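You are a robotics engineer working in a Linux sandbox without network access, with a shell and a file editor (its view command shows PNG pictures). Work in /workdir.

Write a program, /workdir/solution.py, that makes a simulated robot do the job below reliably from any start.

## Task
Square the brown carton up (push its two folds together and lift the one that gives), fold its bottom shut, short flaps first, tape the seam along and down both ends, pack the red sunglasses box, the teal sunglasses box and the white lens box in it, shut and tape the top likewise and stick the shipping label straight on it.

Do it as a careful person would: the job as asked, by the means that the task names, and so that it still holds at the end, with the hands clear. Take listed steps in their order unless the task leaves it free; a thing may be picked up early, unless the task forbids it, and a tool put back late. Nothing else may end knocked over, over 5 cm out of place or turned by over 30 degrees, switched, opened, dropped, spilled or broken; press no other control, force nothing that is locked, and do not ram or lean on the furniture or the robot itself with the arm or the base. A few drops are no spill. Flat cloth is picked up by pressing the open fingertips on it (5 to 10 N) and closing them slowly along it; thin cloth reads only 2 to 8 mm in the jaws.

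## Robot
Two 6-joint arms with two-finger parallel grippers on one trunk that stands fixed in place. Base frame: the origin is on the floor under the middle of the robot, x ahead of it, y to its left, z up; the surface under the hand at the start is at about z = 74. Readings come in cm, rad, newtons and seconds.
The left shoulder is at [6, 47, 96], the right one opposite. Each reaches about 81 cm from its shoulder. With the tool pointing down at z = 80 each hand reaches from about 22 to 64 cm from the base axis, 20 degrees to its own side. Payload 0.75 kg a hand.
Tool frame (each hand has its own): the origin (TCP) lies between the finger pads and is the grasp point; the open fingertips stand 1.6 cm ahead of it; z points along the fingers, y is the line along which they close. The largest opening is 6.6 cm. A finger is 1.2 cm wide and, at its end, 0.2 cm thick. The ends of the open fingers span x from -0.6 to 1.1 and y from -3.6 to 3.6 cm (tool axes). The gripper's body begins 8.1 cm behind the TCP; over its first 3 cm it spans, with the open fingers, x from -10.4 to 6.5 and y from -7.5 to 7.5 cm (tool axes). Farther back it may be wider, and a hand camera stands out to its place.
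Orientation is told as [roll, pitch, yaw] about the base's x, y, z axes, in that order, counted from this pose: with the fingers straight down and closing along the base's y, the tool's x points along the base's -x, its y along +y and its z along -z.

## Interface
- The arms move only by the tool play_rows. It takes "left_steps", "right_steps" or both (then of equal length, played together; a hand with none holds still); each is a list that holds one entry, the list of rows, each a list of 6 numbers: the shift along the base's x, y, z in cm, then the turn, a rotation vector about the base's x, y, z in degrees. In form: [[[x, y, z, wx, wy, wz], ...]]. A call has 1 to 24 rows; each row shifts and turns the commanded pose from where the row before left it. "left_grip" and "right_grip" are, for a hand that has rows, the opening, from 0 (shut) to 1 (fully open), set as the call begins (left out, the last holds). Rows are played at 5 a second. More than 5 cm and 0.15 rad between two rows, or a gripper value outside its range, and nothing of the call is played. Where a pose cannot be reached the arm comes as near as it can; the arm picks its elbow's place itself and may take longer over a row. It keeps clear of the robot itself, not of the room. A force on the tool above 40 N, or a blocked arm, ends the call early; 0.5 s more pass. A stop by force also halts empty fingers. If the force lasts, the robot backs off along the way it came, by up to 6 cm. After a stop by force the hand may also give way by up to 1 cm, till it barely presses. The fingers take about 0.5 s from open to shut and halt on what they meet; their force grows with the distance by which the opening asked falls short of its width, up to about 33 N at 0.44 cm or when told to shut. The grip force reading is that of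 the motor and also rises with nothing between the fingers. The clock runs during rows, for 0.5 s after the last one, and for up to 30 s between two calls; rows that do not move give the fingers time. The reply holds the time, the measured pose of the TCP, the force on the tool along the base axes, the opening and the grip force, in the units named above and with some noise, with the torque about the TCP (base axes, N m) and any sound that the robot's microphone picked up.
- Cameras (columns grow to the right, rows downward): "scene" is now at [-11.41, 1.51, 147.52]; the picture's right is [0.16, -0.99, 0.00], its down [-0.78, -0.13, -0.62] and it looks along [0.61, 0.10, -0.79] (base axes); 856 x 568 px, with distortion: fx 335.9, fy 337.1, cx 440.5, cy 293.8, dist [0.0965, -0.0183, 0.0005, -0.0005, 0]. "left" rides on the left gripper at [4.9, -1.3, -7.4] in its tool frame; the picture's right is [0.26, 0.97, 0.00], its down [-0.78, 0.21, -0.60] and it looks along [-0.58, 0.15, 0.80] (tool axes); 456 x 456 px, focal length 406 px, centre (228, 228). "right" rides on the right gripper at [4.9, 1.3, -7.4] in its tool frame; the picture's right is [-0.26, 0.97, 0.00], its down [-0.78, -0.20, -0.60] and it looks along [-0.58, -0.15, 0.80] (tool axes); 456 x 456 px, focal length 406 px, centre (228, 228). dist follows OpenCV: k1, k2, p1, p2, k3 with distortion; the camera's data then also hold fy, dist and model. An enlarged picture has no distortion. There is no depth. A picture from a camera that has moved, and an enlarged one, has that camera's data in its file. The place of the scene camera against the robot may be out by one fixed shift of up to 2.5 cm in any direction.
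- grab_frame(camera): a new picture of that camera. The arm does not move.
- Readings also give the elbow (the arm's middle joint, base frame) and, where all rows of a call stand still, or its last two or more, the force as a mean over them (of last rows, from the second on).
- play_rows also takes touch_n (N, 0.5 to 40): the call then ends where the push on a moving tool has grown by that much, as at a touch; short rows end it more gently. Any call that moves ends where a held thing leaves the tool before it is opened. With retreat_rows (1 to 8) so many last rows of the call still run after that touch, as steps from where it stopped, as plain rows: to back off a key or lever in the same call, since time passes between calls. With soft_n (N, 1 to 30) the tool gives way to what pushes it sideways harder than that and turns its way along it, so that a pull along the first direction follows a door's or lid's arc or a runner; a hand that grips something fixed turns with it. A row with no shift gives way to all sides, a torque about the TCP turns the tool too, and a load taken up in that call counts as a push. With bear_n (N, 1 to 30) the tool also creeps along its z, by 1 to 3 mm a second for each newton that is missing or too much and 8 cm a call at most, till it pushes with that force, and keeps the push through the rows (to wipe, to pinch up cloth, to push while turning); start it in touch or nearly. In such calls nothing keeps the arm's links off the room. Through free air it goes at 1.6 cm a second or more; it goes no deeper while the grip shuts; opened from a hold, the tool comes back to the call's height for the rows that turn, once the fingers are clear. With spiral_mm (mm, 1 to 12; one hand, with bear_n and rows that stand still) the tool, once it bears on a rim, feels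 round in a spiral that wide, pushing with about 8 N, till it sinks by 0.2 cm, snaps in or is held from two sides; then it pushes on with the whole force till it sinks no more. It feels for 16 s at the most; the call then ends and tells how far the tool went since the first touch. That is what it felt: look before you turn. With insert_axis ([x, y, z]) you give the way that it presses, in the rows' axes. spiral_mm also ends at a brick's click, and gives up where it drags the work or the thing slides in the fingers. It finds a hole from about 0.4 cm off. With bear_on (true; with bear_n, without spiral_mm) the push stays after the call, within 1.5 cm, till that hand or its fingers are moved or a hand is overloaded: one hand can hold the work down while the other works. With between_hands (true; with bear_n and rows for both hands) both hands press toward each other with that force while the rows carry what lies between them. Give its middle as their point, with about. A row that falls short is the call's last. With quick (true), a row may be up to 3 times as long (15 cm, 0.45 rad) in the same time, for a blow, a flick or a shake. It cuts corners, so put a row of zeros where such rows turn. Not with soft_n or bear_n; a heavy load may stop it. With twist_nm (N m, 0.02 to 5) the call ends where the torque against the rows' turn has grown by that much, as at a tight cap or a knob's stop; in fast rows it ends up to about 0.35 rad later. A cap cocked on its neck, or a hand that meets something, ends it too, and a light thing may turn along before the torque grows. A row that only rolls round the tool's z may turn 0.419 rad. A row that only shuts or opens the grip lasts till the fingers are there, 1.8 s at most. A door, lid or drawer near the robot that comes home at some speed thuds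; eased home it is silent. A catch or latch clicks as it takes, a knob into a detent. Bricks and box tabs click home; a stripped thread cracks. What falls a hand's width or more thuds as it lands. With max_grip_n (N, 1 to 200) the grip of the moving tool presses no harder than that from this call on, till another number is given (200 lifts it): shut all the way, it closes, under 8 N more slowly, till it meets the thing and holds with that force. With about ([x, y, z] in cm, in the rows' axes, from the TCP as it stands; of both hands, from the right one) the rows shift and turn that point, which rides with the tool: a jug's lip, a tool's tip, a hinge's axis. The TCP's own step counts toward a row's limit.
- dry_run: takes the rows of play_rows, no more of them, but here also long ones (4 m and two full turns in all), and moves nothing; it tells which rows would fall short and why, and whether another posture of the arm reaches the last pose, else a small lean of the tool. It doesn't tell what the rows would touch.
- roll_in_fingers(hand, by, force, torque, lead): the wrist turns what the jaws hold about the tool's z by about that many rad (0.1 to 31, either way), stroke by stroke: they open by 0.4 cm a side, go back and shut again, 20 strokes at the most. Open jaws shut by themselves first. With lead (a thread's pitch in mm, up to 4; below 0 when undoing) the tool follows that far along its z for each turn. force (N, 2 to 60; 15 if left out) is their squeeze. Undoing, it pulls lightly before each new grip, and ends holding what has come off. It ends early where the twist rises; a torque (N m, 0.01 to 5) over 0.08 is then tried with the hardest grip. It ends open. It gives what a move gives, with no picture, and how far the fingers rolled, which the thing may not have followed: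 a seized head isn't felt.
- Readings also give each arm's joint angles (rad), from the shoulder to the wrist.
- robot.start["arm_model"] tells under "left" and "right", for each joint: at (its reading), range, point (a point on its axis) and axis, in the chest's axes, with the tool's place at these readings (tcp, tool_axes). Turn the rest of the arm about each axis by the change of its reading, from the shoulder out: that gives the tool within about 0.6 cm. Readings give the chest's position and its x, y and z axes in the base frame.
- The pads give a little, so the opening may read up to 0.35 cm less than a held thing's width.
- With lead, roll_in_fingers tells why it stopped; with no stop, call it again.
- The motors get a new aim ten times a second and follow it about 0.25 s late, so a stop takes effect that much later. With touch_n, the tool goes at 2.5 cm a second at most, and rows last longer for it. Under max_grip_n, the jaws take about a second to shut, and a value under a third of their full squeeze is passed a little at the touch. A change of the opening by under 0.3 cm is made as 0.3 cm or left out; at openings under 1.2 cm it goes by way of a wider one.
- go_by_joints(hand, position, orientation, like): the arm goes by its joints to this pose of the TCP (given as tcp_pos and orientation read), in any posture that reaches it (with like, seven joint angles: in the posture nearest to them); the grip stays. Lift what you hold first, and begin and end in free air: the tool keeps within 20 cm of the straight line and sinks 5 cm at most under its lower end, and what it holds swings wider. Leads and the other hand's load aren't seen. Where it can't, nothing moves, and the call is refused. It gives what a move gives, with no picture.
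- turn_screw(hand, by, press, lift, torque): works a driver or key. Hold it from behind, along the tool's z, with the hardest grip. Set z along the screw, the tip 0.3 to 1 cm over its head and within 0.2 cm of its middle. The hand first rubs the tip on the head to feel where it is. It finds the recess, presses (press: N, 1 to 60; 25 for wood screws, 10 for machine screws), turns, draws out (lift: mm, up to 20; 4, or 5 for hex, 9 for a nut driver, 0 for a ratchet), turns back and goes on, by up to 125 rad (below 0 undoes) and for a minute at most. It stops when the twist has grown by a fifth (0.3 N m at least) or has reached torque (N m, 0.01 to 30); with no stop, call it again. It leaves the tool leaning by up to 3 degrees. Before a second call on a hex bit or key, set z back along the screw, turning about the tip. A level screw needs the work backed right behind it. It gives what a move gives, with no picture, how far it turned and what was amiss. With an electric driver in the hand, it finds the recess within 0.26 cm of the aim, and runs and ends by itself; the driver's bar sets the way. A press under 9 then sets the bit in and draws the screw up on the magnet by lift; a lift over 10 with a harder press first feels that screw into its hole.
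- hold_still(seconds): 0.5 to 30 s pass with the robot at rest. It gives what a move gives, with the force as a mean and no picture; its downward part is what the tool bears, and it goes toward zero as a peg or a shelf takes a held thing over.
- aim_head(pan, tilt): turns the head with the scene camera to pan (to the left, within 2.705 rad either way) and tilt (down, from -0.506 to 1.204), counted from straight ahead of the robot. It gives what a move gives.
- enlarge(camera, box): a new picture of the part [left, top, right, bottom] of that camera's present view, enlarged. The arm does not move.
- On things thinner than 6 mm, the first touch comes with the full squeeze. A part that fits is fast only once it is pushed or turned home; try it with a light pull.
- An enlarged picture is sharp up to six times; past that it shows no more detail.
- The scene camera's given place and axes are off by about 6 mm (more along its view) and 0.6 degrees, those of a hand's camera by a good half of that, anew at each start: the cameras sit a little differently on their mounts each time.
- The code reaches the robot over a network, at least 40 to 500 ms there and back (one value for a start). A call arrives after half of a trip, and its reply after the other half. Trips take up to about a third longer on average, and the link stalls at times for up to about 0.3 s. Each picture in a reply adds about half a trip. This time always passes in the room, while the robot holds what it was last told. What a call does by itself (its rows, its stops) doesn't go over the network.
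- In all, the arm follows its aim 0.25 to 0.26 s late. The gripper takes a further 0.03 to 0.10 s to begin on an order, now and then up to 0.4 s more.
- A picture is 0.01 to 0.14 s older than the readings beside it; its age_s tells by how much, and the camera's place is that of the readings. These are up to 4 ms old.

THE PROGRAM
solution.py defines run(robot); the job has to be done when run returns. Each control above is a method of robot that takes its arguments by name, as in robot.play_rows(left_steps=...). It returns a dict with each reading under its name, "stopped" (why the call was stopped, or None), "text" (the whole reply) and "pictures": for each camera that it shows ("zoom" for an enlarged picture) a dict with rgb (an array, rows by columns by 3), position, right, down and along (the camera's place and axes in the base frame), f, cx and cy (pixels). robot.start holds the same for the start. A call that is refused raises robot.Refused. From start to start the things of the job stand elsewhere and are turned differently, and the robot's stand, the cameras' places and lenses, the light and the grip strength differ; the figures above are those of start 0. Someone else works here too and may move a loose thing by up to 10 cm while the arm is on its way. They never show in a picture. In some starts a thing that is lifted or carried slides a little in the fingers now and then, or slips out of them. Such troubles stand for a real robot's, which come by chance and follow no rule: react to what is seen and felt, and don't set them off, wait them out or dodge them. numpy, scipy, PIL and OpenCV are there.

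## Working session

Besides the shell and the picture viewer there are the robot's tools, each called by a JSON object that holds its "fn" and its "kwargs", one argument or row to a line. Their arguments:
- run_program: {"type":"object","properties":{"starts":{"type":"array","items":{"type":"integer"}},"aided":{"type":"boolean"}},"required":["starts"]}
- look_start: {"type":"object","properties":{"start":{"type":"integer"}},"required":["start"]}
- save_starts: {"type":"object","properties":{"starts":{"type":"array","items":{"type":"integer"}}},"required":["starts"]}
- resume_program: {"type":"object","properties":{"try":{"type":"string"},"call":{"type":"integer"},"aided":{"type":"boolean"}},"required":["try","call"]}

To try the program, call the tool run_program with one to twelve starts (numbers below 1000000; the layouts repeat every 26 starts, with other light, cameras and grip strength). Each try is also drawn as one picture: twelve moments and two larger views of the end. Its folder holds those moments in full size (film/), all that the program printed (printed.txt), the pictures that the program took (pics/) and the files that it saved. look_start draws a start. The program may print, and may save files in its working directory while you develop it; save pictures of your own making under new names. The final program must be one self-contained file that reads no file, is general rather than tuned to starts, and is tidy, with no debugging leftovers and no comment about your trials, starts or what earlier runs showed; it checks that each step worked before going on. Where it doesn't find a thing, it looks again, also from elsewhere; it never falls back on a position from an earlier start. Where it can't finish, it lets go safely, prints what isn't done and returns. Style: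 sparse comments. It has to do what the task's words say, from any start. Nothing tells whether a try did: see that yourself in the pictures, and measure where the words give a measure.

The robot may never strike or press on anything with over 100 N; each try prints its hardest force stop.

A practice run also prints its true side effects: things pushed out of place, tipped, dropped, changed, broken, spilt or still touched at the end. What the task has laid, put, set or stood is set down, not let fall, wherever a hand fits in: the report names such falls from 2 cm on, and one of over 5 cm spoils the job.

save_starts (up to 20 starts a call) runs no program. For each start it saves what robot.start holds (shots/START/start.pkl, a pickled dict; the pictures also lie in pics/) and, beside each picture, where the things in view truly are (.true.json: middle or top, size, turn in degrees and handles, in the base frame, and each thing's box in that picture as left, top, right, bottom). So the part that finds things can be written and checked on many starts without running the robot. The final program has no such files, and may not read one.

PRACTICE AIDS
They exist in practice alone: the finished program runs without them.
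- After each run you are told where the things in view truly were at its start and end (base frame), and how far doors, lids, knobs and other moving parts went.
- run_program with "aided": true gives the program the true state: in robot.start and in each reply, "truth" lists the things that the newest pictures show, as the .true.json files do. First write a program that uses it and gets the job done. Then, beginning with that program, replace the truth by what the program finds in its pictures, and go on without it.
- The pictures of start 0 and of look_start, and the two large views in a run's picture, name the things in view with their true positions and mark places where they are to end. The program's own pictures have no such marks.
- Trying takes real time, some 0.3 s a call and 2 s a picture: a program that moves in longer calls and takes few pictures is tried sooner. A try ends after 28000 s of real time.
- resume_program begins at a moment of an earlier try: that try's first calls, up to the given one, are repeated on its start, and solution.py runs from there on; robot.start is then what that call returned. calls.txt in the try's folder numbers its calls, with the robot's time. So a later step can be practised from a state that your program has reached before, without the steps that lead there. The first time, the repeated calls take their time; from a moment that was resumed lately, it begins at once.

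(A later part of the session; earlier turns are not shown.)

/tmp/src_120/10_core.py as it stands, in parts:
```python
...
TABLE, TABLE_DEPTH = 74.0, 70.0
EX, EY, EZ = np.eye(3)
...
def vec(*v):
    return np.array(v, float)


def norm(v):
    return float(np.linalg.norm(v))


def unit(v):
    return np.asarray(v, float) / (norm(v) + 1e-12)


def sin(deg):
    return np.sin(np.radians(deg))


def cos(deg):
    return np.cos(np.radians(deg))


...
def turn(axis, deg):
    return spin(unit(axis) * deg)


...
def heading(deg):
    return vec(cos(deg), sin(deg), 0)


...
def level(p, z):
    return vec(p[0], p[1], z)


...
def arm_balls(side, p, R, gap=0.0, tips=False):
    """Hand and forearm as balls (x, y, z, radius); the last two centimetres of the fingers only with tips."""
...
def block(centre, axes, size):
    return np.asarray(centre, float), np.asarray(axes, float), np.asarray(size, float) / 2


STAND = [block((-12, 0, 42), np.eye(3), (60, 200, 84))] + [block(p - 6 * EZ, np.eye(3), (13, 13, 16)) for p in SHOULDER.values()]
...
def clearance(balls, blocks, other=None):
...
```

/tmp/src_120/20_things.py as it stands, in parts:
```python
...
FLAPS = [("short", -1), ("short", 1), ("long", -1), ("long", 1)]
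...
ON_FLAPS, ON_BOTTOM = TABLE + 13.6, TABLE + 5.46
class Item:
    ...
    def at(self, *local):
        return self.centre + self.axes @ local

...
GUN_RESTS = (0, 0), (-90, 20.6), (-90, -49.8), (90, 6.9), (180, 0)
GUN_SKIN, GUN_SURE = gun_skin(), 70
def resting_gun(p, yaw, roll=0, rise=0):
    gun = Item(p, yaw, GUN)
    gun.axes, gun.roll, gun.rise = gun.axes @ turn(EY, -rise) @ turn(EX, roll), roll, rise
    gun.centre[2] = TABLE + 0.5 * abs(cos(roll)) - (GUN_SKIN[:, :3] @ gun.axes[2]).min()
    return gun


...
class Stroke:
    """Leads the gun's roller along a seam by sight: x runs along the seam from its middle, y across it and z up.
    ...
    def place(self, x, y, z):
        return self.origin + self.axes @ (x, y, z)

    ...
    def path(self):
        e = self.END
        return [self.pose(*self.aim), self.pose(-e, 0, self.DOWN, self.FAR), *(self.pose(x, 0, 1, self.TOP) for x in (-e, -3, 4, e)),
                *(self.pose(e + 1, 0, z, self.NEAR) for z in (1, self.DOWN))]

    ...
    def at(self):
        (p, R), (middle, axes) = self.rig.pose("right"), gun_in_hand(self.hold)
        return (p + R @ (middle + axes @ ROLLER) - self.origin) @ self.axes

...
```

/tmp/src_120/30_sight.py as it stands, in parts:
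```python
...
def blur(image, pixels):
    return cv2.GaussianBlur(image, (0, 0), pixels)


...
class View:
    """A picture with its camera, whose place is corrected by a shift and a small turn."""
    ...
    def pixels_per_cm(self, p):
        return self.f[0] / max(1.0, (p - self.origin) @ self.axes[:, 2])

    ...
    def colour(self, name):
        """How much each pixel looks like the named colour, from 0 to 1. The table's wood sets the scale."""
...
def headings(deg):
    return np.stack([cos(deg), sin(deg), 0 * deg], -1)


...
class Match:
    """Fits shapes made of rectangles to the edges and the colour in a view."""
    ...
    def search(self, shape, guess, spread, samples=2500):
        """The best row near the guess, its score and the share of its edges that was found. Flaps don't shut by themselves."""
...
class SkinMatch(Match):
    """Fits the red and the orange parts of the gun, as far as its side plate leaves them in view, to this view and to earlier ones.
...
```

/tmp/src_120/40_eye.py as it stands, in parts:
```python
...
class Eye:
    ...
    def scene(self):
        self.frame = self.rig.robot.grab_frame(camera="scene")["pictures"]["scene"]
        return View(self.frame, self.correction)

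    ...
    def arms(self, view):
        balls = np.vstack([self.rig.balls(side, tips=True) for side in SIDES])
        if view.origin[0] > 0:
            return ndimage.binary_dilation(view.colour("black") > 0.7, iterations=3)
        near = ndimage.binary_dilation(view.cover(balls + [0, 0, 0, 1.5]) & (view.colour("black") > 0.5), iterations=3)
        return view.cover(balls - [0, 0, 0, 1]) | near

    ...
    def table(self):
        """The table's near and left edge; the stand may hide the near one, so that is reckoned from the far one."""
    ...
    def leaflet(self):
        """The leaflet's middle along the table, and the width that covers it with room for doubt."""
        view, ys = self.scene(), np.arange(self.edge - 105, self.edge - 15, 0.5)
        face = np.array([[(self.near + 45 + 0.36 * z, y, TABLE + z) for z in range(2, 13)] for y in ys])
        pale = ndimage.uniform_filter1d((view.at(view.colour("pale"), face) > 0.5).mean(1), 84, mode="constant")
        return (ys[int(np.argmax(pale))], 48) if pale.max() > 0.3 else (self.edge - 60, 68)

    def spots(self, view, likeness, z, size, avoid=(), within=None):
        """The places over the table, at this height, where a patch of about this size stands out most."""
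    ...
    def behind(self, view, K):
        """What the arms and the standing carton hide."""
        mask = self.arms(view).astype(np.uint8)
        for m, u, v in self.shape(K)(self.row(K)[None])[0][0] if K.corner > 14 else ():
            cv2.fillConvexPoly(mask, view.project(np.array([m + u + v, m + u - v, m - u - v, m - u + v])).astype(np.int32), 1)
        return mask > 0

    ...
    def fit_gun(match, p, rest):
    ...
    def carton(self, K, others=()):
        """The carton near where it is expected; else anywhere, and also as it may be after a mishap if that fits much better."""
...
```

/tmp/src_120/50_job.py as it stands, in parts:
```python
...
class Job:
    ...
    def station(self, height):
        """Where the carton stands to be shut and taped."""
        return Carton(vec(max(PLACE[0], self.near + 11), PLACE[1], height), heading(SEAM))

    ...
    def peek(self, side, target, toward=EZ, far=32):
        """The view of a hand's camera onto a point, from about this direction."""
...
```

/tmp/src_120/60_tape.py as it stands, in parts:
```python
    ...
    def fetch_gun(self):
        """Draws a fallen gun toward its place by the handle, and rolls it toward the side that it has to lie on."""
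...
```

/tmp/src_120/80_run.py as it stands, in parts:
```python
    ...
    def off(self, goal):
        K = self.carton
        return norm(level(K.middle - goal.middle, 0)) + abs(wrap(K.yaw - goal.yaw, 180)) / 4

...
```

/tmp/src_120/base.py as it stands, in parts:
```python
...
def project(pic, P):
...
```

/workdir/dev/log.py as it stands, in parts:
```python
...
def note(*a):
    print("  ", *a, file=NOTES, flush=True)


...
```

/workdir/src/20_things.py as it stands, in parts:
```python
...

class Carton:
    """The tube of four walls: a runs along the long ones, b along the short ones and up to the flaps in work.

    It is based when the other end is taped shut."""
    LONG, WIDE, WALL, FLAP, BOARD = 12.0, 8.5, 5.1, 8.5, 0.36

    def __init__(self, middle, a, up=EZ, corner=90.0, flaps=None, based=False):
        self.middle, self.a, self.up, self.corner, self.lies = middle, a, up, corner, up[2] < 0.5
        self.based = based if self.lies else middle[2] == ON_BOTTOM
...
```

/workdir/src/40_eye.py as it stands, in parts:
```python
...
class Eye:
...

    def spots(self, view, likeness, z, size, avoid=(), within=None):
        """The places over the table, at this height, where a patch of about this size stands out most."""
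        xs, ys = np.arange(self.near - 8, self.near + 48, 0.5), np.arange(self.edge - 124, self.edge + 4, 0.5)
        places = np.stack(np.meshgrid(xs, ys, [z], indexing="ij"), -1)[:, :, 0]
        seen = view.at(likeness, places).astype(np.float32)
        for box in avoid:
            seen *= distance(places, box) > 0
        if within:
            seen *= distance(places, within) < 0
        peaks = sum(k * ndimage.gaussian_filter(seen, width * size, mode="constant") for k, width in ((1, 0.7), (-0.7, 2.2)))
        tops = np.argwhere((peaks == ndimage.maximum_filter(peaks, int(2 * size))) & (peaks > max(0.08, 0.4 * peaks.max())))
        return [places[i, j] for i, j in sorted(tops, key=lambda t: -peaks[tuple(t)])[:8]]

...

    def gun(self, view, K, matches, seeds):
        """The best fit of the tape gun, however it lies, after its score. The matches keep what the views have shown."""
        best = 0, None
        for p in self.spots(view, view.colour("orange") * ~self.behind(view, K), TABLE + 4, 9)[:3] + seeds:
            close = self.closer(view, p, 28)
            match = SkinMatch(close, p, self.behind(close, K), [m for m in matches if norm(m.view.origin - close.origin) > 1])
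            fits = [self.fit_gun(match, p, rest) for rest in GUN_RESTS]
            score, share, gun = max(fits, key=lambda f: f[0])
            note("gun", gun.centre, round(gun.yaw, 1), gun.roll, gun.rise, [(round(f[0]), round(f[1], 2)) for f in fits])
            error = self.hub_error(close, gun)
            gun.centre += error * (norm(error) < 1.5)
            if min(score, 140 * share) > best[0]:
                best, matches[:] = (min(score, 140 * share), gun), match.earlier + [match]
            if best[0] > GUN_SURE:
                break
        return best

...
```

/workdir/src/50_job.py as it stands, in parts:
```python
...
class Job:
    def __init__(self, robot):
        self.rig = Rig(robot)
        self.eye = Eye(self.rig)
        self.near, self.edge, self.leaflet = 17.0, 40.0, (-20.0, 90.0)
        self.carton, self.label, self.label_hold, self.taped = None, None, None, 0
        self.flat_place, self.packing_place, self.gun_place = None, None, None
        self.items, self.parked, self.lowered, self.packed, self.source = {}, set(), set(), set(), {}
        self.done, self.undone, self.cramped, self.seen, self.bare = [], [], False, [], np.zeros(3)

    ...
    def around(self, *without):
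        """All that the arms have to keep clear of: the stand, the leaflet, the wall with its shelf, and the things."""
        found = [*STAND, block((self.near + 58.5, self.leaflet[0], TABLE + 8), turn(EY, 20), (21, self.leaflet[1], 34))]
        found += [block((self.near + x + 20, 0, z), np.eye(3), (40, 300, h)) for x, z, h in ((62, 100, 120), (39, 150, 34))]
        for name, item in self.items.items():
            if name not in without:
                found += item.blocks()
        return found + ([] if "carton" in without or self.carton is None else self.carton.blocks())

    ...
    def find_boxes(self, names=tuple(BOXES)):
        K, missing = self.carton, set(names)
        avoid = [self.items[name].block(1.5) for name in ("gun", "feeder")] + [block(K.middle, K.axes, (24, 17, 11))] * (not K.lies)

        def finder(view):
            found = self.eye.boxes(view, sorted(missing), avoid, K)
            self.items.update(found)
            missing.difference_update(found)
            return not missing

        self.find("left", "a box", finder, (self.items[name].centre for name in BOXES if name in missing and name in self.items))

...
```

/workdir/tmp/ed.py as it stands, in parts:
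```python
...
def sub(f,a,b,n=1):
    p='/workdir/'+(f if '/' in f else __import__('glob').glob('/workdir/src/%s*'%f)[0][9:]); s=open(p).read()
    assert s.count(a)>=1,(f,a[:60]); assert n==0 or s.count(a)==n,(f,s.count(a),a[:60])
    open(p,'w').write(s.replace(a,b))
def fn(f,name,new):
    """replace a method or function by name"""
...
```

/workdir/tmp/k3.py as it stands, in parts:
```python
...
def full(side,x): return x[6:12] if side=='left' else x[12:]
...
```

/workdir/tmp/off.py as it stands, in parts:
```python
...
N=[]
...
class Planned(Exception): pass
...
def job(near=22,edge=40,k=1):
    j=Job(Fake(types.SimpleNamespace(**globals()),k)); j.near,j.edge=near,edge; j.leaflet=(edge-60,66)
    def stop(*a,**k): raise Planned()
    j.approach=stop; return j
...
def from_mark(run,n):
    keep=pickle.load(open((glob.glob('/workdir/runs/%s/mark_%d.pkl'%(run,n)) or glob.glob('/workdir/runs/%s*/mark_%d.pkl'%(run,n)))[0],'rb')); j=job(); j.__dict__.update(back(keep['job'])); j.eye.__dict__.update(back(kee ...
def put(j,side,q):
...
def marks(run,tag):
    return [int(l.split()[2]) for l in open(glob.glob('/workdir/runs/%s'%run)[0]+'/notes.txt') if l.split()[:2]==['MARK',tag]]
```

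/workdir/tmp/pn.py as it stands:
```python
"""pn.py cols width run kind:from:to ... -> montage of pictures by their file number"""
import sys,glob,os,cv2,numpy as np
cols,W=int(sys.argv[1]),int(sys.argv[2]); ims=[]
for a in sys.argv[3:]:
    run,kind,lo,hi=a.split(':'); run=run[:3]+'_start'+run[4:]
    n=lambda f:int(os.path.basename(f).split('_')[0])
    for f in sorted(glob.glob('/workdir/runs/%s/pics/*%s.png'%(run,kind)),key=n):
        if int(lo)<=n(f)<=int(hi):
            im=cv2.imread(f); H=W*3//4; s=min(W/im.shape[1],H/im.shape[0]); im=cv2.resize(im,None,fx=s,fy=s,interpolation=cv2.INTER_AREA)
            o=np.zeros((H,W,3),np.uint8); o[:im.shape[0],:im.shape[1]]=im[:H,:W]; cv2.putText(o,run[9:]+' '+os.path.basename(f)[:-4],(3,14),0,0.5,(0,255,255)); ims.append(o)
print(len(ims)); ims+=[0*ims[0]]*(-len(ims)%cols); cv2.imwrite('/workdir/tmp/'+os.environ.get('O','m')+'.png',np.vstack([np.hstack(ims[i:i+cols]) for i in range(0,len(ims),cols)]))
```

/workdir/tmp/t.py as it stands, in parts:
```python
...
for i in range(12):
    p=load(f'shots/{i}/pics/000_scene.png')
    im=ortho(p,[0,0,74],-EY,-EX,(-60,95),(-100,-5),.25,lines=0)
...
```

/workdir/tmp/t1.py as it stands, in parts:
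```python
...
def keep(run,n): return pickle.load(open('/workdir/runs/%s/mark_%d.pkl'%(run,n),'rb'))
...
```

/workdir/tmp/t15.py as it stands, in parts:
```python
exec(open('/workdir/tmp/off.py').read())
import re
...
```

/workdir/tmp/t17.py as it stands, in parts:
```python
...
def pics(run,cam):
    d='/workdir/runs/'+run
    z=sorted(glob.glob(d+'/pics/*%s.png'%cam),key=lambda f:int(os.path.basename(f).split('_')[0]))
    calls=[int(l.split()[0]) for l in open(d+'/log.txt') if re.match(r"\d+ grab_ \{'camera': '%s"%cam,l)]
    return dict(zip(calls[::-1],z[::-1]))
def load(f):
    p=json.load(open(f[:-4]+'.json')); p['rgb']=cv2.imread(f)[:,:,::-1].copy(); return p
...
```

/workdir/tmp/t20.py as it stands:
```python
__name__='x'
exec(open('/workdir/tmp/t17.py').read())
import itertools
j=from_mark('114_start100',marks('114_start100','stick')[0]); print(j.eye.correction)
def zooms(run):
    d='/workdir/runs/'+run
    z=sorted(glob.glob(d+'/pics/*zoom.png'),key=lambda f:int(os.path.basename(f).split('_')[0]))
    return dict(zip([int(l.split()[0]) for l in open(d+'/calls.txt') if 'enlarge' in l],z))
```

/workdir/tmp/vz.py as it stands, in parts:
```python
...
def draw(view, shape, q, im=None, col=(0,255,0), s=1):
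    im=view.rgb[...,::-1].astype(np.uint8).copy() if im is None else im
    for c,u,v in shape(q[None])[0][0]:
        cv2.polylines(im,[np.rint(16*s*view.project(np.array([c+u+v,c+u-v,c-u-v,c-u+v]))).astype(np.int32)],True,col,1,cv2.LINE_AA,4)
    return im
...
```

```bash
cd /workdir && cat > tmp/e1.py <<'E'
exec(open('/workdir/tmp/ed.py').read())
fn('40','leaflet','''    def leaflet(self):
        """The leaflet as a block that leans back from its foot; a wide one where it isn't seen well."""
        view, ys, slope = self.scene(), np.arange(self.edge - 105, self.edge - 15, 0.5), turn(EY, 20)
        face = np.array([[vec(self.near + 45, y, TABLE) + z * slope[:, 2] for z in range(2, 13)] for y in ys])
        pale = ndimage.uniform_filter1d((view.at(view.colour("pale"), face) > 0.5).mean(1), 84, mode="constant")
        foot = vec(self.near + 45, ys[int(np.argmax(pale))], TABLE)

        def shape(q):
            up = 9 * (sin(20) * headings(q[:, 2]) + cos(20) * EZ)
            middle = np.c_[q[:, :2], np.full(len(q), TABLE)] + up
            return np.stack([middle, 21 * headings(q[:, 2] + 90), up], 1)[:, None], np.array([(1, 1, 1, 0, 1.0)])

        q, score, share = Match(view, foot, "pale", 0.1, self.arms(view)).search(shape, (*foot[:2], 0), (4, 2, 6), 1500)
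        note("leaflet", q, score, share)
        if pale.max() < 0.3 or share < 0.4:
            return block(vec(self.near + 58.5, self.edge - 60, TABLE + 8), slope, (21, 68, 34))
        axes = turn(EZ, q[2]) @ slope
        return block(level(q, TABLE) + axes @ (10.5, 0, 12), axes, (21, 44, 34))
''')
E
cat tmp/ed.py; python3 tmp/e1.py; cat > tmp/t23.py <<'E'
exec(open('/workdir/tmp/t20.py').read())
ims=[]
for run in sorted(os.path.basename(d) for d in glob.glob('/workdir/runs/11[34]_*')):
    m=pics(run,'scene'); n=marks(run,'prepare')[0]; j=from_mark(run,n)
    v=View(load(m[max(k for k in m if k<=n)]),j.eye.correction); j.eye.scene=lambda:v; j.eye.arms=lambda v:np.zeros(v.rgb.shape[:2],bool)
    b=j.eye.leaflet(); q=N[-1][1]; c=q[:2]+9.65*heading(q[2])[:2]
    print(run,int(run[9:])%26,'centre',c,round(q[2]-90,1),'foot-near',round(q[0]-j.near,1),round(N[-1][2]),round(N[-1][3],2))
    up=9*(sin(20)*heading(q[2])+cos(20)*EZ); im=draw(v,[(level(q,TABLE)+up,21*heading(q[2]+90),up)]); u,w=v.project(level(q,TABLE)+up).astype(int)
    ims.append(cv2.resize(im[max(w-70,0):w+70,u-130:u+130,::-1],(390,210)))
cv2.imwrite('tmp/m.png',np.vstack([np.hstack(ims[i:i+4]) for i in range(0,24,4)]))
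E
python3 tmp/t23.py
```

```text
import re
def sub(f,a,b,n=1):
    p='/workdir/'+(f if '/' in f else __import__('glob').glob('/workdir/src/%s*'%f)[0][9:]); s=open(p).read()
    assert s.count(a)>=1,(f,a[:60]); assert n==0 or s.count(a)==n,(f,s.count(a),a[:60])
    open(p,'w').write(s.replace(a,b))
def fn(f,name,new):
    """replace a method or function by name"""
    p='/workdir/'+(f if '/' in f else __import__('glob').glob('/workdir/src/%s*'%f)[0][9:]); L=open(p).read().split('\n')
    want=len(new.lstrip('\n'))-len(new.lstrip('\n').lstrip(' ')) if new.strip() else 4
    i=[k for k,l in enumerate(L) if re.match(r' {%d}def %s\('%(want,name),l)]; assert len(i)==1,(name,i); i=i[0]
    j=i+1
    while j<len(L) and (not L[j].strip() or len(L[j])-len(L[j].lstrip())>want): j+=1
    k=j
    while not L[k-1].strip(): k-=1
    L[i:(k if new.strip() else j)]=new.strip('\n').split('\n') if new.strip() else []
    open(p,'w').write('\n'.join(L))
[ 0.5 -0.1  0.5 -0.1 -0.1  0.4]
113_start84 6 centre [ 74.7 -10.6] -83.6 foot-near 46.6 110 0.84
113_start85 7 centre [ 79.8 -20.6] -93.9 foot-near 44.1 109 0.77
113_start86 8 centre [ 77.3 -37.5] -91.7 foot-near 43.9 105 0.64
113_start87 9 centre [ 75.1 -16.7] -92.9 foot-near 46.7 111 0.83
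113_start88 10 centre [ 82.2 -29. ] -86.8 foot-near 45.4 100 0.65
113_start89 11 centre [ 83.9 -25.5] -91.0 foot-near 47.5 105 0.95
113_start90 12 centre [ 81.1 -19.4] -90.9 foot-near 46.7 113 0.83
113_start91 13 centre [ 74.5 -28.4] -97.3 foot-near 44.4 111 0.98
113_start92 14 centre [ 80. -11.] -84.4 foot-near 41.7 120 0.87
113_start93 15 centre [76.6 -9.7] -88.2 foot-near 48.2 92 0.87
113_start94 16 centre [ 78.8 -28.7] -89.9 foot-near 47.9 97 0.65
113_start95 17 centre [80.2 -4.1] -86.5 foot-near 46.4 107 0.76
114_start100 22 centre [ 75.6 -33.9] -86.7 foot-near 45.9 99 0.66
114_start101 23 centre [ 79.9 -19.7] -88.5 foot-near 44.8 116 0.86
114_start102 24 centre [ 77.6 -25.3] -91.4 foot-near 47.5 100 0.91
114_start103 25 centre [ 78.4 -27.3] -95.8 foot-near 45.0 109 0.5
114_start104 0 centre [ 81.4 -18. ] -90.2 foot-near 47.0 112 0.86
114_start105 1 centre [ 78.9 -28.7] -91.5 foot-near 44.7 107 0.79
114_start106 2 centre [ 81.8 -33. ] -94.2 foot-near 45.7 103 0.91
114_start107 3 centre [ 77.1 -23.9] -89.8 foot-near 46.7 102 0.92
114_start96 18 centre [78.5 -3.1] -82.8 foot-near 44.9 100 0.82
114_start97 19 centre [ 73.6 -11.1] -97.5 foot-near 39.5 127 0.98
114_start98 20 centre [79.7 -8.4] -97.8 foot-near 44.9 116 0.85
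114_start99 21 centre [ 78.1 -18.6] -95.4 foot-near 38.3 114 0.74
```

```bash
cd /workdir && cat > tmp/e2.py <<'E'
exec(open('/workdir/tmp/ed.py').read())
sub('40',"axes @ (10.5, 0, 12), axes, (21, 44, 34))","axes @ (11.5, 0, 12), axes, (21, 44, 34))")
sub('40','''        if pale.max() < 0.3 or share < 0.4:
            return block(vec(self.near + 58.5, self.edge - 60, TABLE + 8), slope, (21, 68, 34))
        axes = turn(EZ, q[2]) @ slope
        return block(level(q, TABLE) + axes @ (11.5, 0, 12), axes, (21, 44, 34))''','''        return leaflet_block(*q) if pale.max() > 0.3 and share > 0.35 else leaflet_block(self.near + 44, self.edge - 60, 0, 68)''')
sub('40','''        """The leaflet as a block that leans back from its foot; a wide one where it isn't seen well."""
        view, ys, slope = self.scene(), np.arange(self.edge - 105, self.edge - 15, 0.5), turn(EY, 20)
        face = np.array([[vec(self.near + 45, y, TABLE) + z * slope[:, 2] for z in range(2, 13)] for y in ys])''','''        """The leaflet's block; a wide one where it isn't seen well."""
        view, ys = self.scene(), np.arange(self.edge - 105, self.edge - 15, 0.5)
        face = np.array([[(self.near + 45 + 0.36 * z, y, TABLE + z) for z in range(2, 13)] for y in ys])''')
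sub('20','''class Carton:''','''def leaflet_block(x, y, yaw, width=44):
    """The leaflet leans back from the middle of its foot."""
    axes = turn(EZ, yaw) @ turn(EY, 20)
    return block(vec(x, y, TABLE) + axes @ (11.5, 0, 12), axes, (21, width, 34))


class Carton:''')
sub('50',"17.0, 40.0, (-20.0, 90.0)","17.0, 40.0, leaflet_block(60, -20, 0, 90)")
sub('50',"[*STAND, block((self.near + 58.5, self.leaflet[0], TABLE + 8), turn(EY, 20), (21, self.leaflet[1], 34))]","[*STAND, self.leaflet]")
s=open('/workdir/tmp/off.py').read()
s=s.replace("j.leaflet=(edge-60,66)","j.leaflet=leaflet_block(near+44,edge-60,0,66)").replace("j.leaflet=keep['job'].get('leaflet',(j.edge-60,66));","j.leaflet=j.leaflet if len(j.leaflet)==3 else leaflet_block(j.near+43.4,j.leaflet[0],0,j.leaflet[1]);")
open('/workdir/tmp/off.py','w').write(s)
E
python3 tmp/e2.py; cat > tmp/t24.py <<'E'
exec(open('/workdir/tmp/t20.py').read())
for run in sys.argv[1:]:
    m=pics(run,'scene'); n=marks(run,'prepare')[0]; j=from_mark(run,n)
    v=View(load(m[max(k for k in m if k<=n)]),j.eye.correction); j.eye.scene=lambda:v; j.eye.arms=lambda v:np.zeros(v.rgb.shape[:2],bool)
    b=j.eye.leaflet()
    ms=[(l.split()[1],int(l.split()[2])) for l in open('runs/'+run+'/notes.txt') if l.split()[0]=='MARK']
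    for (tag,n),(_,n2) in zip(ms[1:],ms[2:]):
        out=[]
        for new in (0,1):
            j=from_mark(run,n); k=from_mark(run,n2); N.clear()
            if new: j.leaflet=b
            def look(): j.carton=k.seen[0]; return j.carton
            j.look=look; j.rest=j.find_gun=j.find_label=j.find_boxes=lambda *a:None
            j.items={**k.items,**j.items}; j.label=k.label
            def stop(*a,**kw): raise Planned()
            j.enter=stop; j.eye.taped_over=lambda K:j.done==[]; j.eye.carton=lambda K,*a:K; j.eye.label_on=lambda K:None
            try:
                if tag=='tape':
                    s=Stroke(j.eye,look()); N.append(('plan','gun',round(min(clearance(arm_balls('right',*p,2.2),[j.leaflet]) for p in s.path()[:3]),1))); j.peek("right", s.place(-12.36, 0, -2), unit(EZ - s.axes[:,0]), 24)
                else: getattr(j,tag)()
            except Planned: pass
            except Exception as e: N.append(('plan',repr(e)[:60]))
            out.append([tuple(x[1:3]) if x[0]=='plan' else round(x[1],2) for x in N if x[0] in('plan','pair')])
        if str(out[0])!=str(out[1]): print(run,tag,n,*out,flush=True)
E
(timeout 280 python3 tmp/t24.py 114_start99 > tmp/o1.txt 2>&1 & timeout 280 python3 tmp/t24.py 114_start97 > tmp/o2.txt 2>&1; wait); cat tmp/o1.txt tmp/o2.txt | cut -c1-200
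```

```text
[ 0.5 -0.1  0.5 -0.1 -0.1  0.4]
114_start99 tape 435 [('gun', 27.1), ('right', 2.0)] [('gun', 21.5), ('right', 2.0)]
114_start99 tape 579 [('gun', 27.1), ('right', 2.0)] [('gun', 21.5), ('right', 2.0)]
114_start99 tape 919 [('gun', 23.3), ('right', 2.0)] [('gun', 17.0), ('right', 2.0)]
114_start99 tape 957 [('gun', 23.9), ('right', 2.0)] [('gun', 18.4), ('right', 2.0)]
114_start99 tape 961 [('gun', 23.9), ('right', 2.0)] [('gun', 18.4), ('right', 2.0)]
114_start99 tape 983 [('gun', 23.7), ('right', 2.0)] [('gun', 17.9), ('right', 2.0)]
114_start99 tape 1005 [('gun', 23.7), ('right', 2.0)] [('gun', 17.8), ('right', 2.0)]
114_start99 tape 1029 [('gun', 23.9), ('right', 2.0)] [('gun', 18.1), ('right', 2.0)]
114_start99 tape 1171 [('gun', 22.2), ('right', 2.0)] [('gun', 16.5), ('right', 2.0)]
[ 0.5 -0.1  0.5 -0.1 -0.1  0.4]
114_start97 tape 405 [('gun', 25.7), ('right', 2.0)] [('gun', 19.9), ('right', 2.0)]
114_start97 tape 539 [('gun', 24.7), ('right', 2.0)] [('gun', 18.8), ('right', 2.0)]
114_start97 tape 930 [('gun', 20.6), ('right', 2.0)] [('gun', 14.6), ('right', 2.0)]
114_start97 tape 1065 [('gun', 20.5), ('right', 2.0)] [('gun', 14.3), ('right', 2.0)]
```

```bash
cd /workdir && for s in 109 116; do ls runs/120_start$s/pics | grep -E "(scene|right).png" | sort -n | tr '\n' ' ' | sed 's/.png//g'; echo; done; sed -n 562,597p runs/120_start109/calls.txt | awk '{printf "%s %s; ",$1,$4}'; python3 tmp/pn.py 4 380 120.109::625:660; sed -n '/^class View/,/def colour/p' src/30_sight.py; sed -n '/def hub_error/,/def [a-z]/p' src/40_eye.py; cat dev/drop.py | head -40
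```

```text
000_right 000_scene 005_scene 006_scene 099_scene 100_scene 105_scene 107_scene 109_scene 133_scene 135_scene 137_scene 164_scene 166_scene 168_scene 191_scene 193_scene 195_scene 236_scene 238_scene 240_scene 263_scene 265_scene 267_scene 482_scene 620_right 625_scene 629_right 631_right 633_right 637_right 639_right 649_scene 653_right 655_right 657_right 661_right 663_right 673_scene 677_right 679_right 681_right 685_right 687_right 696_scene 700_right 702_right 704_right 708_right 710_right 719_scene 723_right 725_right 727_right 731_right 733_right 742_scene 746_right 748_right 750_right 754_right 756_right 765_scene 769_right 771_right 773_right 777_right 779_right 
000_right 000_scene 005_scene 006_scene 098_scene 099_scene 103_scene 105_scene 107_scene 131_scene 133_scene 135_scene 162_scene 164_scene 166_scene 191_scene 193_scene 195_scene 222_scene 224_scene 226_scene 251_scene 253_scene 255_scene 279_scene 281_scene 283_scene 484_scene 574_scene 577_right 595_scene 729_right 733_scene 866_right 870_scene 879_scene 888_scene 897_scene 906_scene 915_scene 924_scene 1000_scene 1036_scene 1091_scene 1238_scene 1271_scene 1283_scene 1295_scene 1307_scene 1319_scene 1331_scene 
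562 enlarge; 563 enlarge; 564 play_rows; 565 play_rows; 566 play_rows; 567 grab_frame; 568 play_rows; 569 play_rows; 570 play_rows; 571 enlarge; 572 grab_frame; 573 enlarge; 574 enlarge; 575 play_rows; 576 grab_frame; 577 play_rows; 578 grab_frame; 579 play_rows; 580 grab_frame; 581 play_rows; 582 play_rows; 583 play_rows; 584 grab_frame; 585 play_rows; 586 grab_frame; 587 play_rows; 588 play_rows; 589 play_rows; 590 play_rows; 591 play_rows; 592 play_rows; 593 play_rows; 594 enlarge; 595 grab_frame; 596 enlarge; 597 enlarge; 15
class View:
    """A picture with its camera, whose place is corrected by a shift and a small turn."""

    def __init__(self, picture, correction=np.zeros(6), scale=1.0):
        self.rgb = cv2.resize(picture["rgb"], None, fx=scale, fy=scale, interpolation=cv2.INTER_AREA).astype(np.float32)
        self.origin = vec(*picture["position"]) + correction[:3]
        self.axes = spin(correction[3:]) @ np.column_stack([picture[k] for k in ("right", "down", "along")])
        self.f = scale * vec(picture["f"], picture.get("fy", picture["f"]))
        self.centre = scale * (vec(picture["cx"], picture["cy"]) + 0.5) - 0.5
        self.bulge = picture.get("dist", (0, 0))[:2]
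        self.size, self.whole = vec(*self.rgb.shape[1::-1]), "dist" in picture

    def stretch(self, xy):
        q = np.minimum((xy ** 2).sum(-1, keepdims=True), 3)
        return 1 + q * (self.bulge[0] + q * self.bulge[1])

    def project(self, points):
        d = (points - self.origin) @ self.axes
        xy = d[..., :2] / np.maximum(d[..., 2:], 1)
        return (xy * self.stretch(xy) if self.bulge[0] else xy) * self.f + self.centre

    def on_plane(self, pixels, z):
        xy = bent = (np.asarray(pixels, float) - self.centre) / self.f
        for _ in range(6):
            xy = bent / self.stretch(xy)
        way = np.concatenate([xy, np.ones_like(xy[..., :1])], -1) @ self.axes.T
        return self.origin + way * (z - self.origin[2]) / np.minimum(way[..., 2:], -1e-3)

    def pixels_per_cm(self, p):
        return self.f[0] / max(1.0, (p - self.origin) @ self.axes[:, 2])

    def index(self, points):
        """Rows and columns of points, and whether they are in the picture."""
        uv = np.rint(self.project(points))
        near = np.clip(uv, 0, self.size - 1).astype(np.int32)
        return near[..., 1], near[..., 0], (near == uv).all(-1)

    def at(self, image, points):
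        rows, columns, inside = self.index(points)
        return image[rows, columns] * inside

    def cover(self, balls):
        mask = np.zeros(self.rgb.shape[:2], np.uint8)
        for *p, r in balls:
            if (p - self.origin) @ self.axes[:, 2] > 8:
                cv2.circle(mask, tuple(int(c) for c in self.project(vec(*p))), int((r + 0.7) * self.pixels_per_cm(vec(*p))), 1, -1)
        return mask > 0

    def colour(self, name):
    def hub_error(view, gun):
        """How far the red hub of a gun that lies on its side is seen from where it should be. Part of its rim is enough."""
        hub = gun.at(*GUN_PARTS[1][0])
        least, errors = 8 * view.pixels_per_cm(hub) ** 2, []
        red = blobs(opened(view.colour("red") > 0.5, 3), least)
        for ring in blobs(view.colour("orange") > 0.5, least) if not gun.roll else ():
            hull = cv2.convexHull(ring.astype(np.int32))
            for patch in (p for p in red if cv2.pointPolygonTest(hull, tuple(filled(p)), False) > 0):
                rim = view.on_plane(cv2.convexHull(patch.astype(np.int32))[:, 0], TABLE + GUN[2])[:, :2]
                middle = least_squares(lambda c: np.hypot(*(rim - c).T) - GUN_HUB, rim.mean(0), loss="soft_l1", f_scale=0.1).x
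                errors.append(level(middle - hub[:2], 0))
        return min(errors, key=norm, default=np.zeros(3))

    def behind(self, view, K):


def run(robot):
    j = Job(Logged(robot)); rig = j.rig
    j.persist(j.calibrate, 2); j.look(); j.find_gun(); j.find_label(); j.find_boxes()
    label = j.eye.sheet(j.peek("left", j.label.centre, far=26), j.label.centre, j.label.yaw); j.rest()
    note("LABEL", j.label.centre, label and label.centre, TRUTH.get("shipping label", {}).get("centre"))
    dice = np.random.default_rng(int(100 * rig.reading("left")[0][0] + j.label.centre[1]))
    def truth(tag):
        t = TRUTH.get("red tape gun", {}); g = j.items.get("gun")
        note(tag, rig.robot.n, g and (g.centre.round(1), round(g.yaw), g.roll), "| truth", t.get("centre"), t.get("yaw"), t.get("tilt"))
    for trial in range(4):
        try:
            j.find_gun(); j.take_gun()
            s = Stroke(j.eye, j.station(ON_BOTTOM)); path = s.path(); via = shifted(path[0], vec(-10, -14, 0))
            qa, qb = rig.joints("right"), roomiest("right", [via] + path)[1]
            t = dice.uniform(0.35, 1)
            if qa[4] * qb[4] > 0 and t < 0.9:
                rig.move({"right": [reached("right", qa + u * (qb - qa)) for u in np.linspace(0, t, 12)[1:]]}, speed=10, turning=20)
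            else:
                j.enter("right", [via] + path)
            rig.grip("right", OPEN); rig.load["right"] = np.zeros((0, 4)); note("DROP", t)
        except (Trouble, robot.Refused) as e:
            note("TROUBLE take", e); j.let_go()
        for _ in range(5):
            try:
                j.rest(); astray = j.gun_astray(); truth("SEEN")
                if not astray: break
                j.fetch_gun()
            except (Trouble, robot.Refused) as e:
                note("TROUBLE", rig.robot.n, e); j.let_go()
                if isinstance(e, NoWay) or "seen" in str(e): return
        else:
            return
```

View /workdir/tmp/m.png

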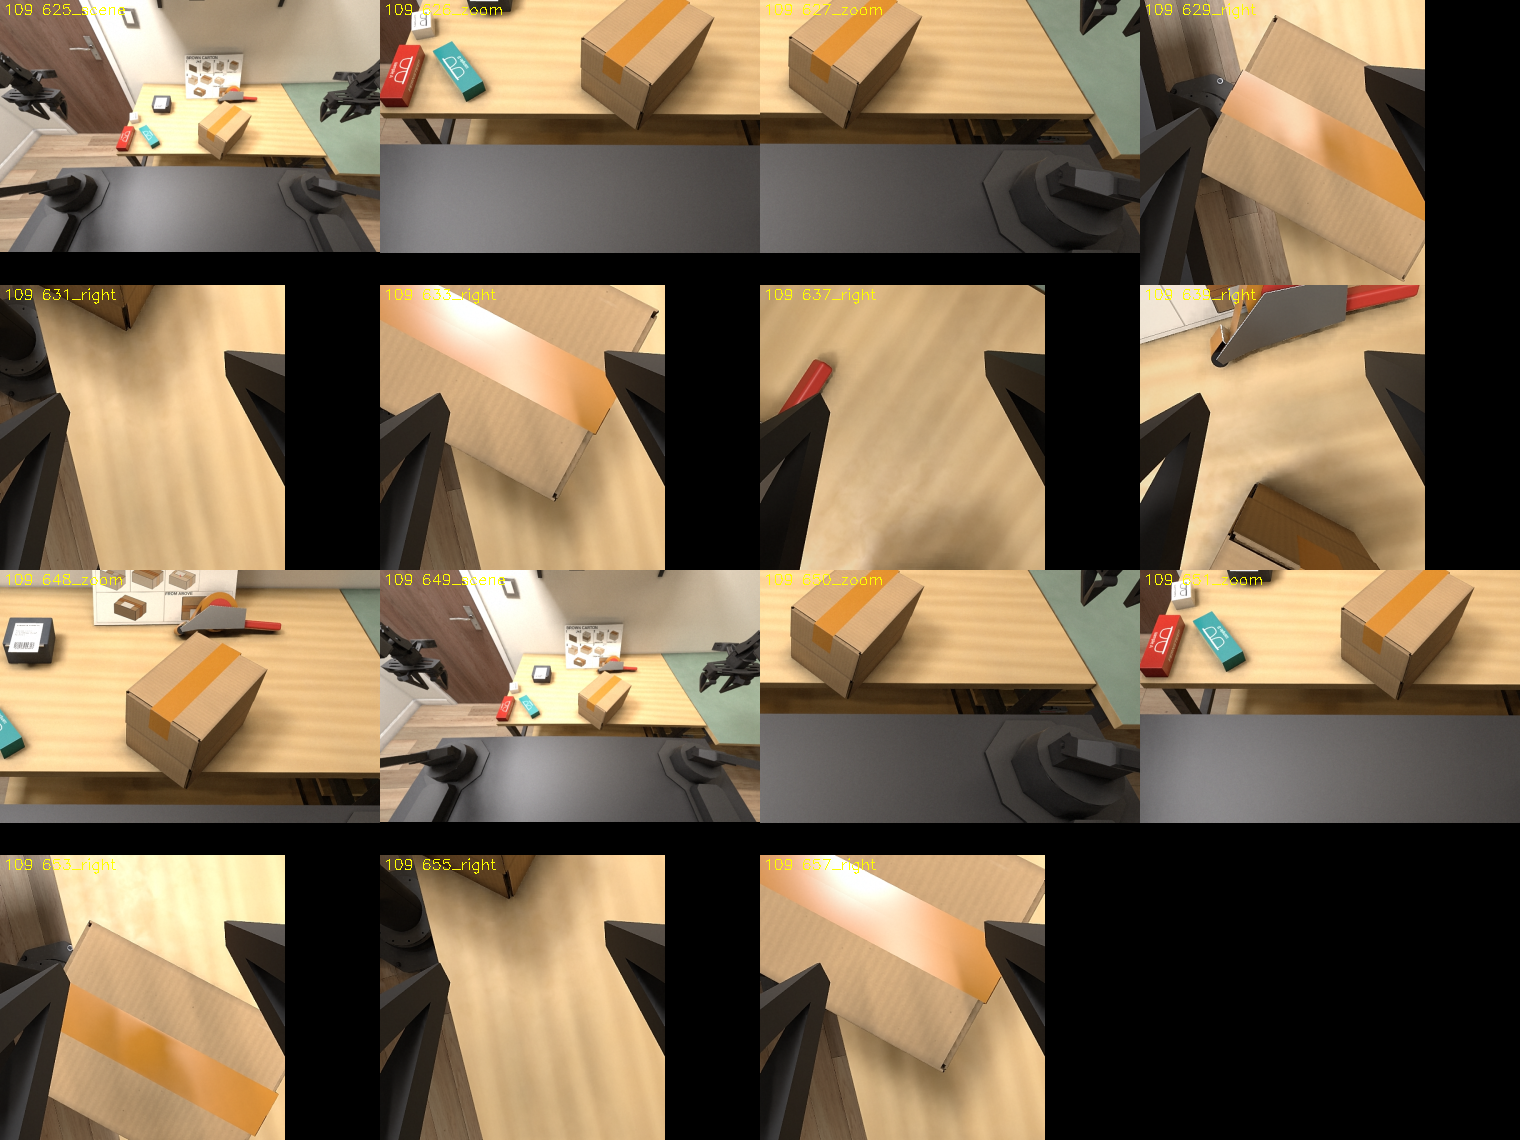

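```bash
cd /workdir && cat > tmp/e3.py <<'E'
exec(open('/workdir/tmp/ed.py').read())
sub('40',"def spots(self, view, likeness, z, size, avoid=(), within=None):","def spots(self, view, likeness, z, size, avoid=(), within=None, deep=48):")
sub('40',"np.arange(self.near - 8, self.near + 48, 0.5)","np.arange(self.near - 8, self.near + deep, 0.5)")
sub('40','''        best = 0, None
        for p in self.spots(view, view.colour("orange") * ~self.behind(view, K), TABLE + 4, 9)[:3] + seeds:
''','''        best = 0, None
        for p in self.gun_spots(view, K) + seeds:
''')
sub('40','''    def gun(self, view, K, matches, seeds):''','''    def gun_spots(self, view, K):
        """Where the gun may be: at orange patches, and where red meets orange."""
        red, orange = (view.colour(name) * ~self.behind(view, K) for name in ("red", "orange"))
        cm = view.pixels_per_cm(vec(self.near + 25, self.edge - 80, TABLE)) if view.whole else 8
        both = sum(a * ndimage.maximum_filter(blur(b, 0.4 * cm) > 0.5, int(16 * cm)) for a, b in ((red, orange), (orange, red)))
        found = self.spots(view, orange, TABLE + 4, 9)[:3]
        return found + [p for p in self.spots(view, both, TABLE + 6, 7, deep=62)[:2] if all(norm(p - q) > 6 for q in found)]

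    def gun(self, view, K, matches, seeds):''')
sub('50','''for name in ("gun", "feeder")]''','''for name in ("gun", "feeder") if name in self.items]''')
E
python3 tmp/e3.py; grep -n 'items\["gun"\]\|items\[name\]' src/*.py | cut -c1-170; cat > tmp/t25.py <<'E'
exec(open('/workdir/tmp/t20.py').read())
def setup(s,scene,look,home,z=ON_FLAPS):
    d='/workdir/runs/120_start%d/pics/'%s; j=job(); v=View(load(d+{109:'100',116:'099'}[s]+'_scene.png')); j.eye.scene=lambda:v; j.eye.arms=lambda v:np.zeros(v.rgb.shape[:2],bool)
    j.near,j.edge=j.eye.table(); j.leaflet=j.eye.leaflet(); print(s,j.near,j.edge,N[-1])
    w=View(load(zooms('120_start%d'%s)[look]),scale=0.5); j.eye.zoom=lambda *a,**k:w
    K=j.station(z); K.flaps=dict.fromkeys(FLAPS,90.); j.carton=K=j.eye.carton(K); print(K.middle,K.yaw)
    p=load(d+'%d_scene.png'%scene); v=View(p); big=View(p,scale=2.0); j.eye.closer=lambda *a:big
    print(j.eye.gun_spots(v,K)); N.clear(); sc,g=j.eye.gun(v,K,[],[]); print(sc,*N,sep='\n'); j.items={'gun':g}; j.gun_place=(resting_gun(vec(*home[:2],0),home[2]),None)
    return j
if len(sys.argv)<2:
  out=[]
  for a in ((109,625,562,(54,-42,10)),(116,870,806,(53.4,-61.3,-13))):
    j=setup(*a); out.append((j.near,j.edge,j.leaflet,j.carton.middle,j.carton.yaw,j.items['gun'].centre,j.items['gun'].yaw,j.items['gun'].roll,j.items['gun'].rise,a[3]))
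    def lead(path): print('LEAD',*[(p,R[:,2]) for p,R in path],sep='\n  '); return True
    j.lead_gun=lead
    def stop(*a,**k): raise Planned()
    j.enter=stop; N.clear(); t=time.time()
    try: j.fetch_gun()
    except Exception as e: print(repr(e))
    print(N,time.time()-t)
  pickle.dump(out,open('tmp/guns.pkl','wb'))
E
python3 tmp/t25.py
```

```text
src/50_job.py:129:        self.items["gun"] = gun
src/50_job.py:137:        avoid = [self.items[name].block(1.5) for name in ("gun", "feeder") if name in self.items] + [block(K.middle, K.axes, (24, 17, 11))] * (not K.lie
src/50_job.py:145:        self.find("left", "a box", finder, (self.items[name].centre for name in BOXES if name in missing and name in self.items))
src/50_job.py:160:        rig, item = self.rig, self.items[name]
src/50_job.py:204:            if room is None or self.handy(name, self.items[name], room, place):
src/50_job.py:213:                and all(distance(self.items[name].outline(), footprint(place)).min() > -0.7 for name in keep_clear)]
src/50_job.py:217:        item, found = self.items[name], []
src/50_job.py:229:        item, blocks, rig, plans = self.items[name], self.around(name), self.rig, []
src/50_job.py:257:        item, blocks, rig = self.items[name], self.around(name), self.rig
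src/50_job.py:287:        self.items[name] = goal
src/50_job.py:309:        K, rig, item = self.carton, self.rig, self.items[name]
src/50_job.py:371:            item = self.items[name]
src/60_tape.py:6:        gun, options = self.items["gun"], []
src/60_tape.py:21:        del self.items["gun"]
src/60_tape.py:34:        rig.load["right"], self.items["gun"] = NO_LOAD, gun
src/60_tape.py:39:        gun, home = self.items["gun"], self.gun_place[0] if self.gun_place else self.items["gun"]
src/60_tape.py:44:        gun, blocks, grasps, options = self.items["gun"], self.around("gun"), [], []
src/60_tape.py:73:        gun, blocks, options = self.items["gun"], self.around("gun"), []
src/60_tape.py:98:        gun, blocks, options = self.items["gun"], self.around("gun"), []
src/60_tape.py:116:            del self.items["gun"]
src/80_run.py:93:            self.feel_table("left", np.mean([self.items[name].centre for name in BOXES], axis=0))
src/80_run.py:94:            return self.feel_table("right", self.items["gun"].at(-10, 6, 0))
[ 0.5 -0.1  0.5 -0.1 -0.1  0.4]
109 28.25 45.25 ('leaflet', array([ 77.1, -13.5,  -1.2]), 110.14250325008743, 0.7953281405431697)
[ 40.  -15.7  87.6] 136.8399792539952
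[array([ 23.8, -36.8,  78. ]), array([23.8,  1.2, 78. ]), array([ 82.2, -29.2,  80. ]), array([ 71.8, -36.8,  80. ])]
0.43905385502617567
('gun', array([ 42.7, -18.9,  76.9]), 174.1, 0, 0, [(0, 0.0), (0, 0.0), (0, 0.0), (0, 0.0), (-5, -0.28)])
('gun', array([34.8, -9.2, 78.9]), -153.9, -90, 20.6, [(-4, -0.23), (0, 0.0), (0, 0.0), (0, 0.0), (0, 0.0)])
('gun', array([ 63.3, -18.9,  76.9]), -34.6, 180, 0, [(0, -0.01), (0, 0.0), (0, 0.0), (0, 0.0), (0, 0.03)])
('gun', array([ 60.3, -21.9,  76.9]), -75.7, 0, 0, [(0, 0.0), (0, 0.0), (0, 0.0), (0, 0.0), (0, -0.03)])
Planned()
[('plan', 'right', 1.68)] 3.09190034866333
116 24.25 30.0 ('leaflet', array([ 71.6, -19.1,  -0.7]), 96.1538514971594, 0.729093059854402)
[ 36.8 -13.3  87.6] 153.94288732541477
[array([ 69.2, -10.5,  78. ]), array([ 68.2, -24. ,  78. ])]
55.12521771222842
('gun', array([ 67.9, -22.9,  76.9]), 97.5, 0, 0, [(55, 0.51), (16, 0.54), (15, 0.42), (16, 0.54), (24, 0.37)])
('gun', array([ 67.9, -22.9,  76.9]), 97.5, 0, 0, [(55, 0.5), (16, 0.3), (15, 0.42), (16, 0.47), (24, 0.37)])
NoPlan('the right arm finds no way to work there')
[] 2.277920961380005
```

```bash
cd /workdir && cat > tmp/t26.py <<'E'
import sys; sys.argv.append('x')
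exec(open('/workdir/tmp/t25.py').read())
j=setup(109,625,562,(54,-42,10)); K=j.carton
v=View(load('runs/120_start109/pics/648_zoom.png'),scale=0.5)
ims=[]
for p in (vec(82.2,-29.2,80),vec(71.8,-36.8,80),vec(74,-25,80)):
    m=SkinMatch(v,p,j.eye.behind(v,K)); fits=[j.eye.fit_gun(m,p,r) for r in GUN_RESTS]; print(p,[(round(f[0]),round(f[1],2),f[2].centre,round(f[2].yaw)) for f in fits])
    g=fits[3][2]; im=cv2.resize(v.rgb.astype(np.uint8),None,fx=2,fy=2)
    for s in GUN_SKIN: cv2.circle(im,tuple((2*v.project(g.at(*s[:3]))).astype(int).tolist()),1,(0,0,255) if s[6] else (0,255,0),-1)
    ims.append(im[:260,300:,::-1])
ims.append(cv2.resize((255*np.dstack([0*v.colour('orange'),v.colour('orange'),v.colour('reddish')])).astype(np.uint8),None,fx=2,fy=2)[:260,300:])
cv2.imwrite('tmp/m.png',np.vstack([np.hstack(ims[:2]),np.hstack(ims[2:])]))
E
python3 tmp/t26.py | tail -3
```

```text
[ 82.2 -29.2  80. ] [(0, -0.01, array([ 55.3, -22.8,  76.9]), -52), (-28, -0.47, array([ 73.5, -23.7,  78.9]), -15), (-22, -0.38, array([ 90. , -30.7,  82.9]), -90), (-14, -0.12, array([ 79.1, -31.9,  78.6]), 80), (0, 0.01, array([ 62.8, -19.2,  76.9]), -34)]
[ 71.8 -36.8  80. ] [(0, 0.0, array([ 60.1, -22.5,  76.9]), -76), (0, -0.0, array([ 57.9, -21.2,  78.9]), -5), (0, 0.0, array([ 51.2, -28.9,  82.9]), -39), (0, 0.0, array([ 52.2, -25.4,  78.6]), -8), (0, 0.0, array([ 55.3, -27.5,  76.9]), -8)]
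[ 74. -25.  80.] [(0, 0.0, array([ 61.1, -21. ,  76.9]), -75), (0, -0.01, array([ 58.2, -20.8,  78.9]), -10), (0, 0.0, array([ 57. , -22.6,  82.9]), -18), (0, 0.0, array([ 54. , -23.3,  78.6]), -12), (0, 0.0, array([ 62.3, -20. ,  76.9]), -37)]
```

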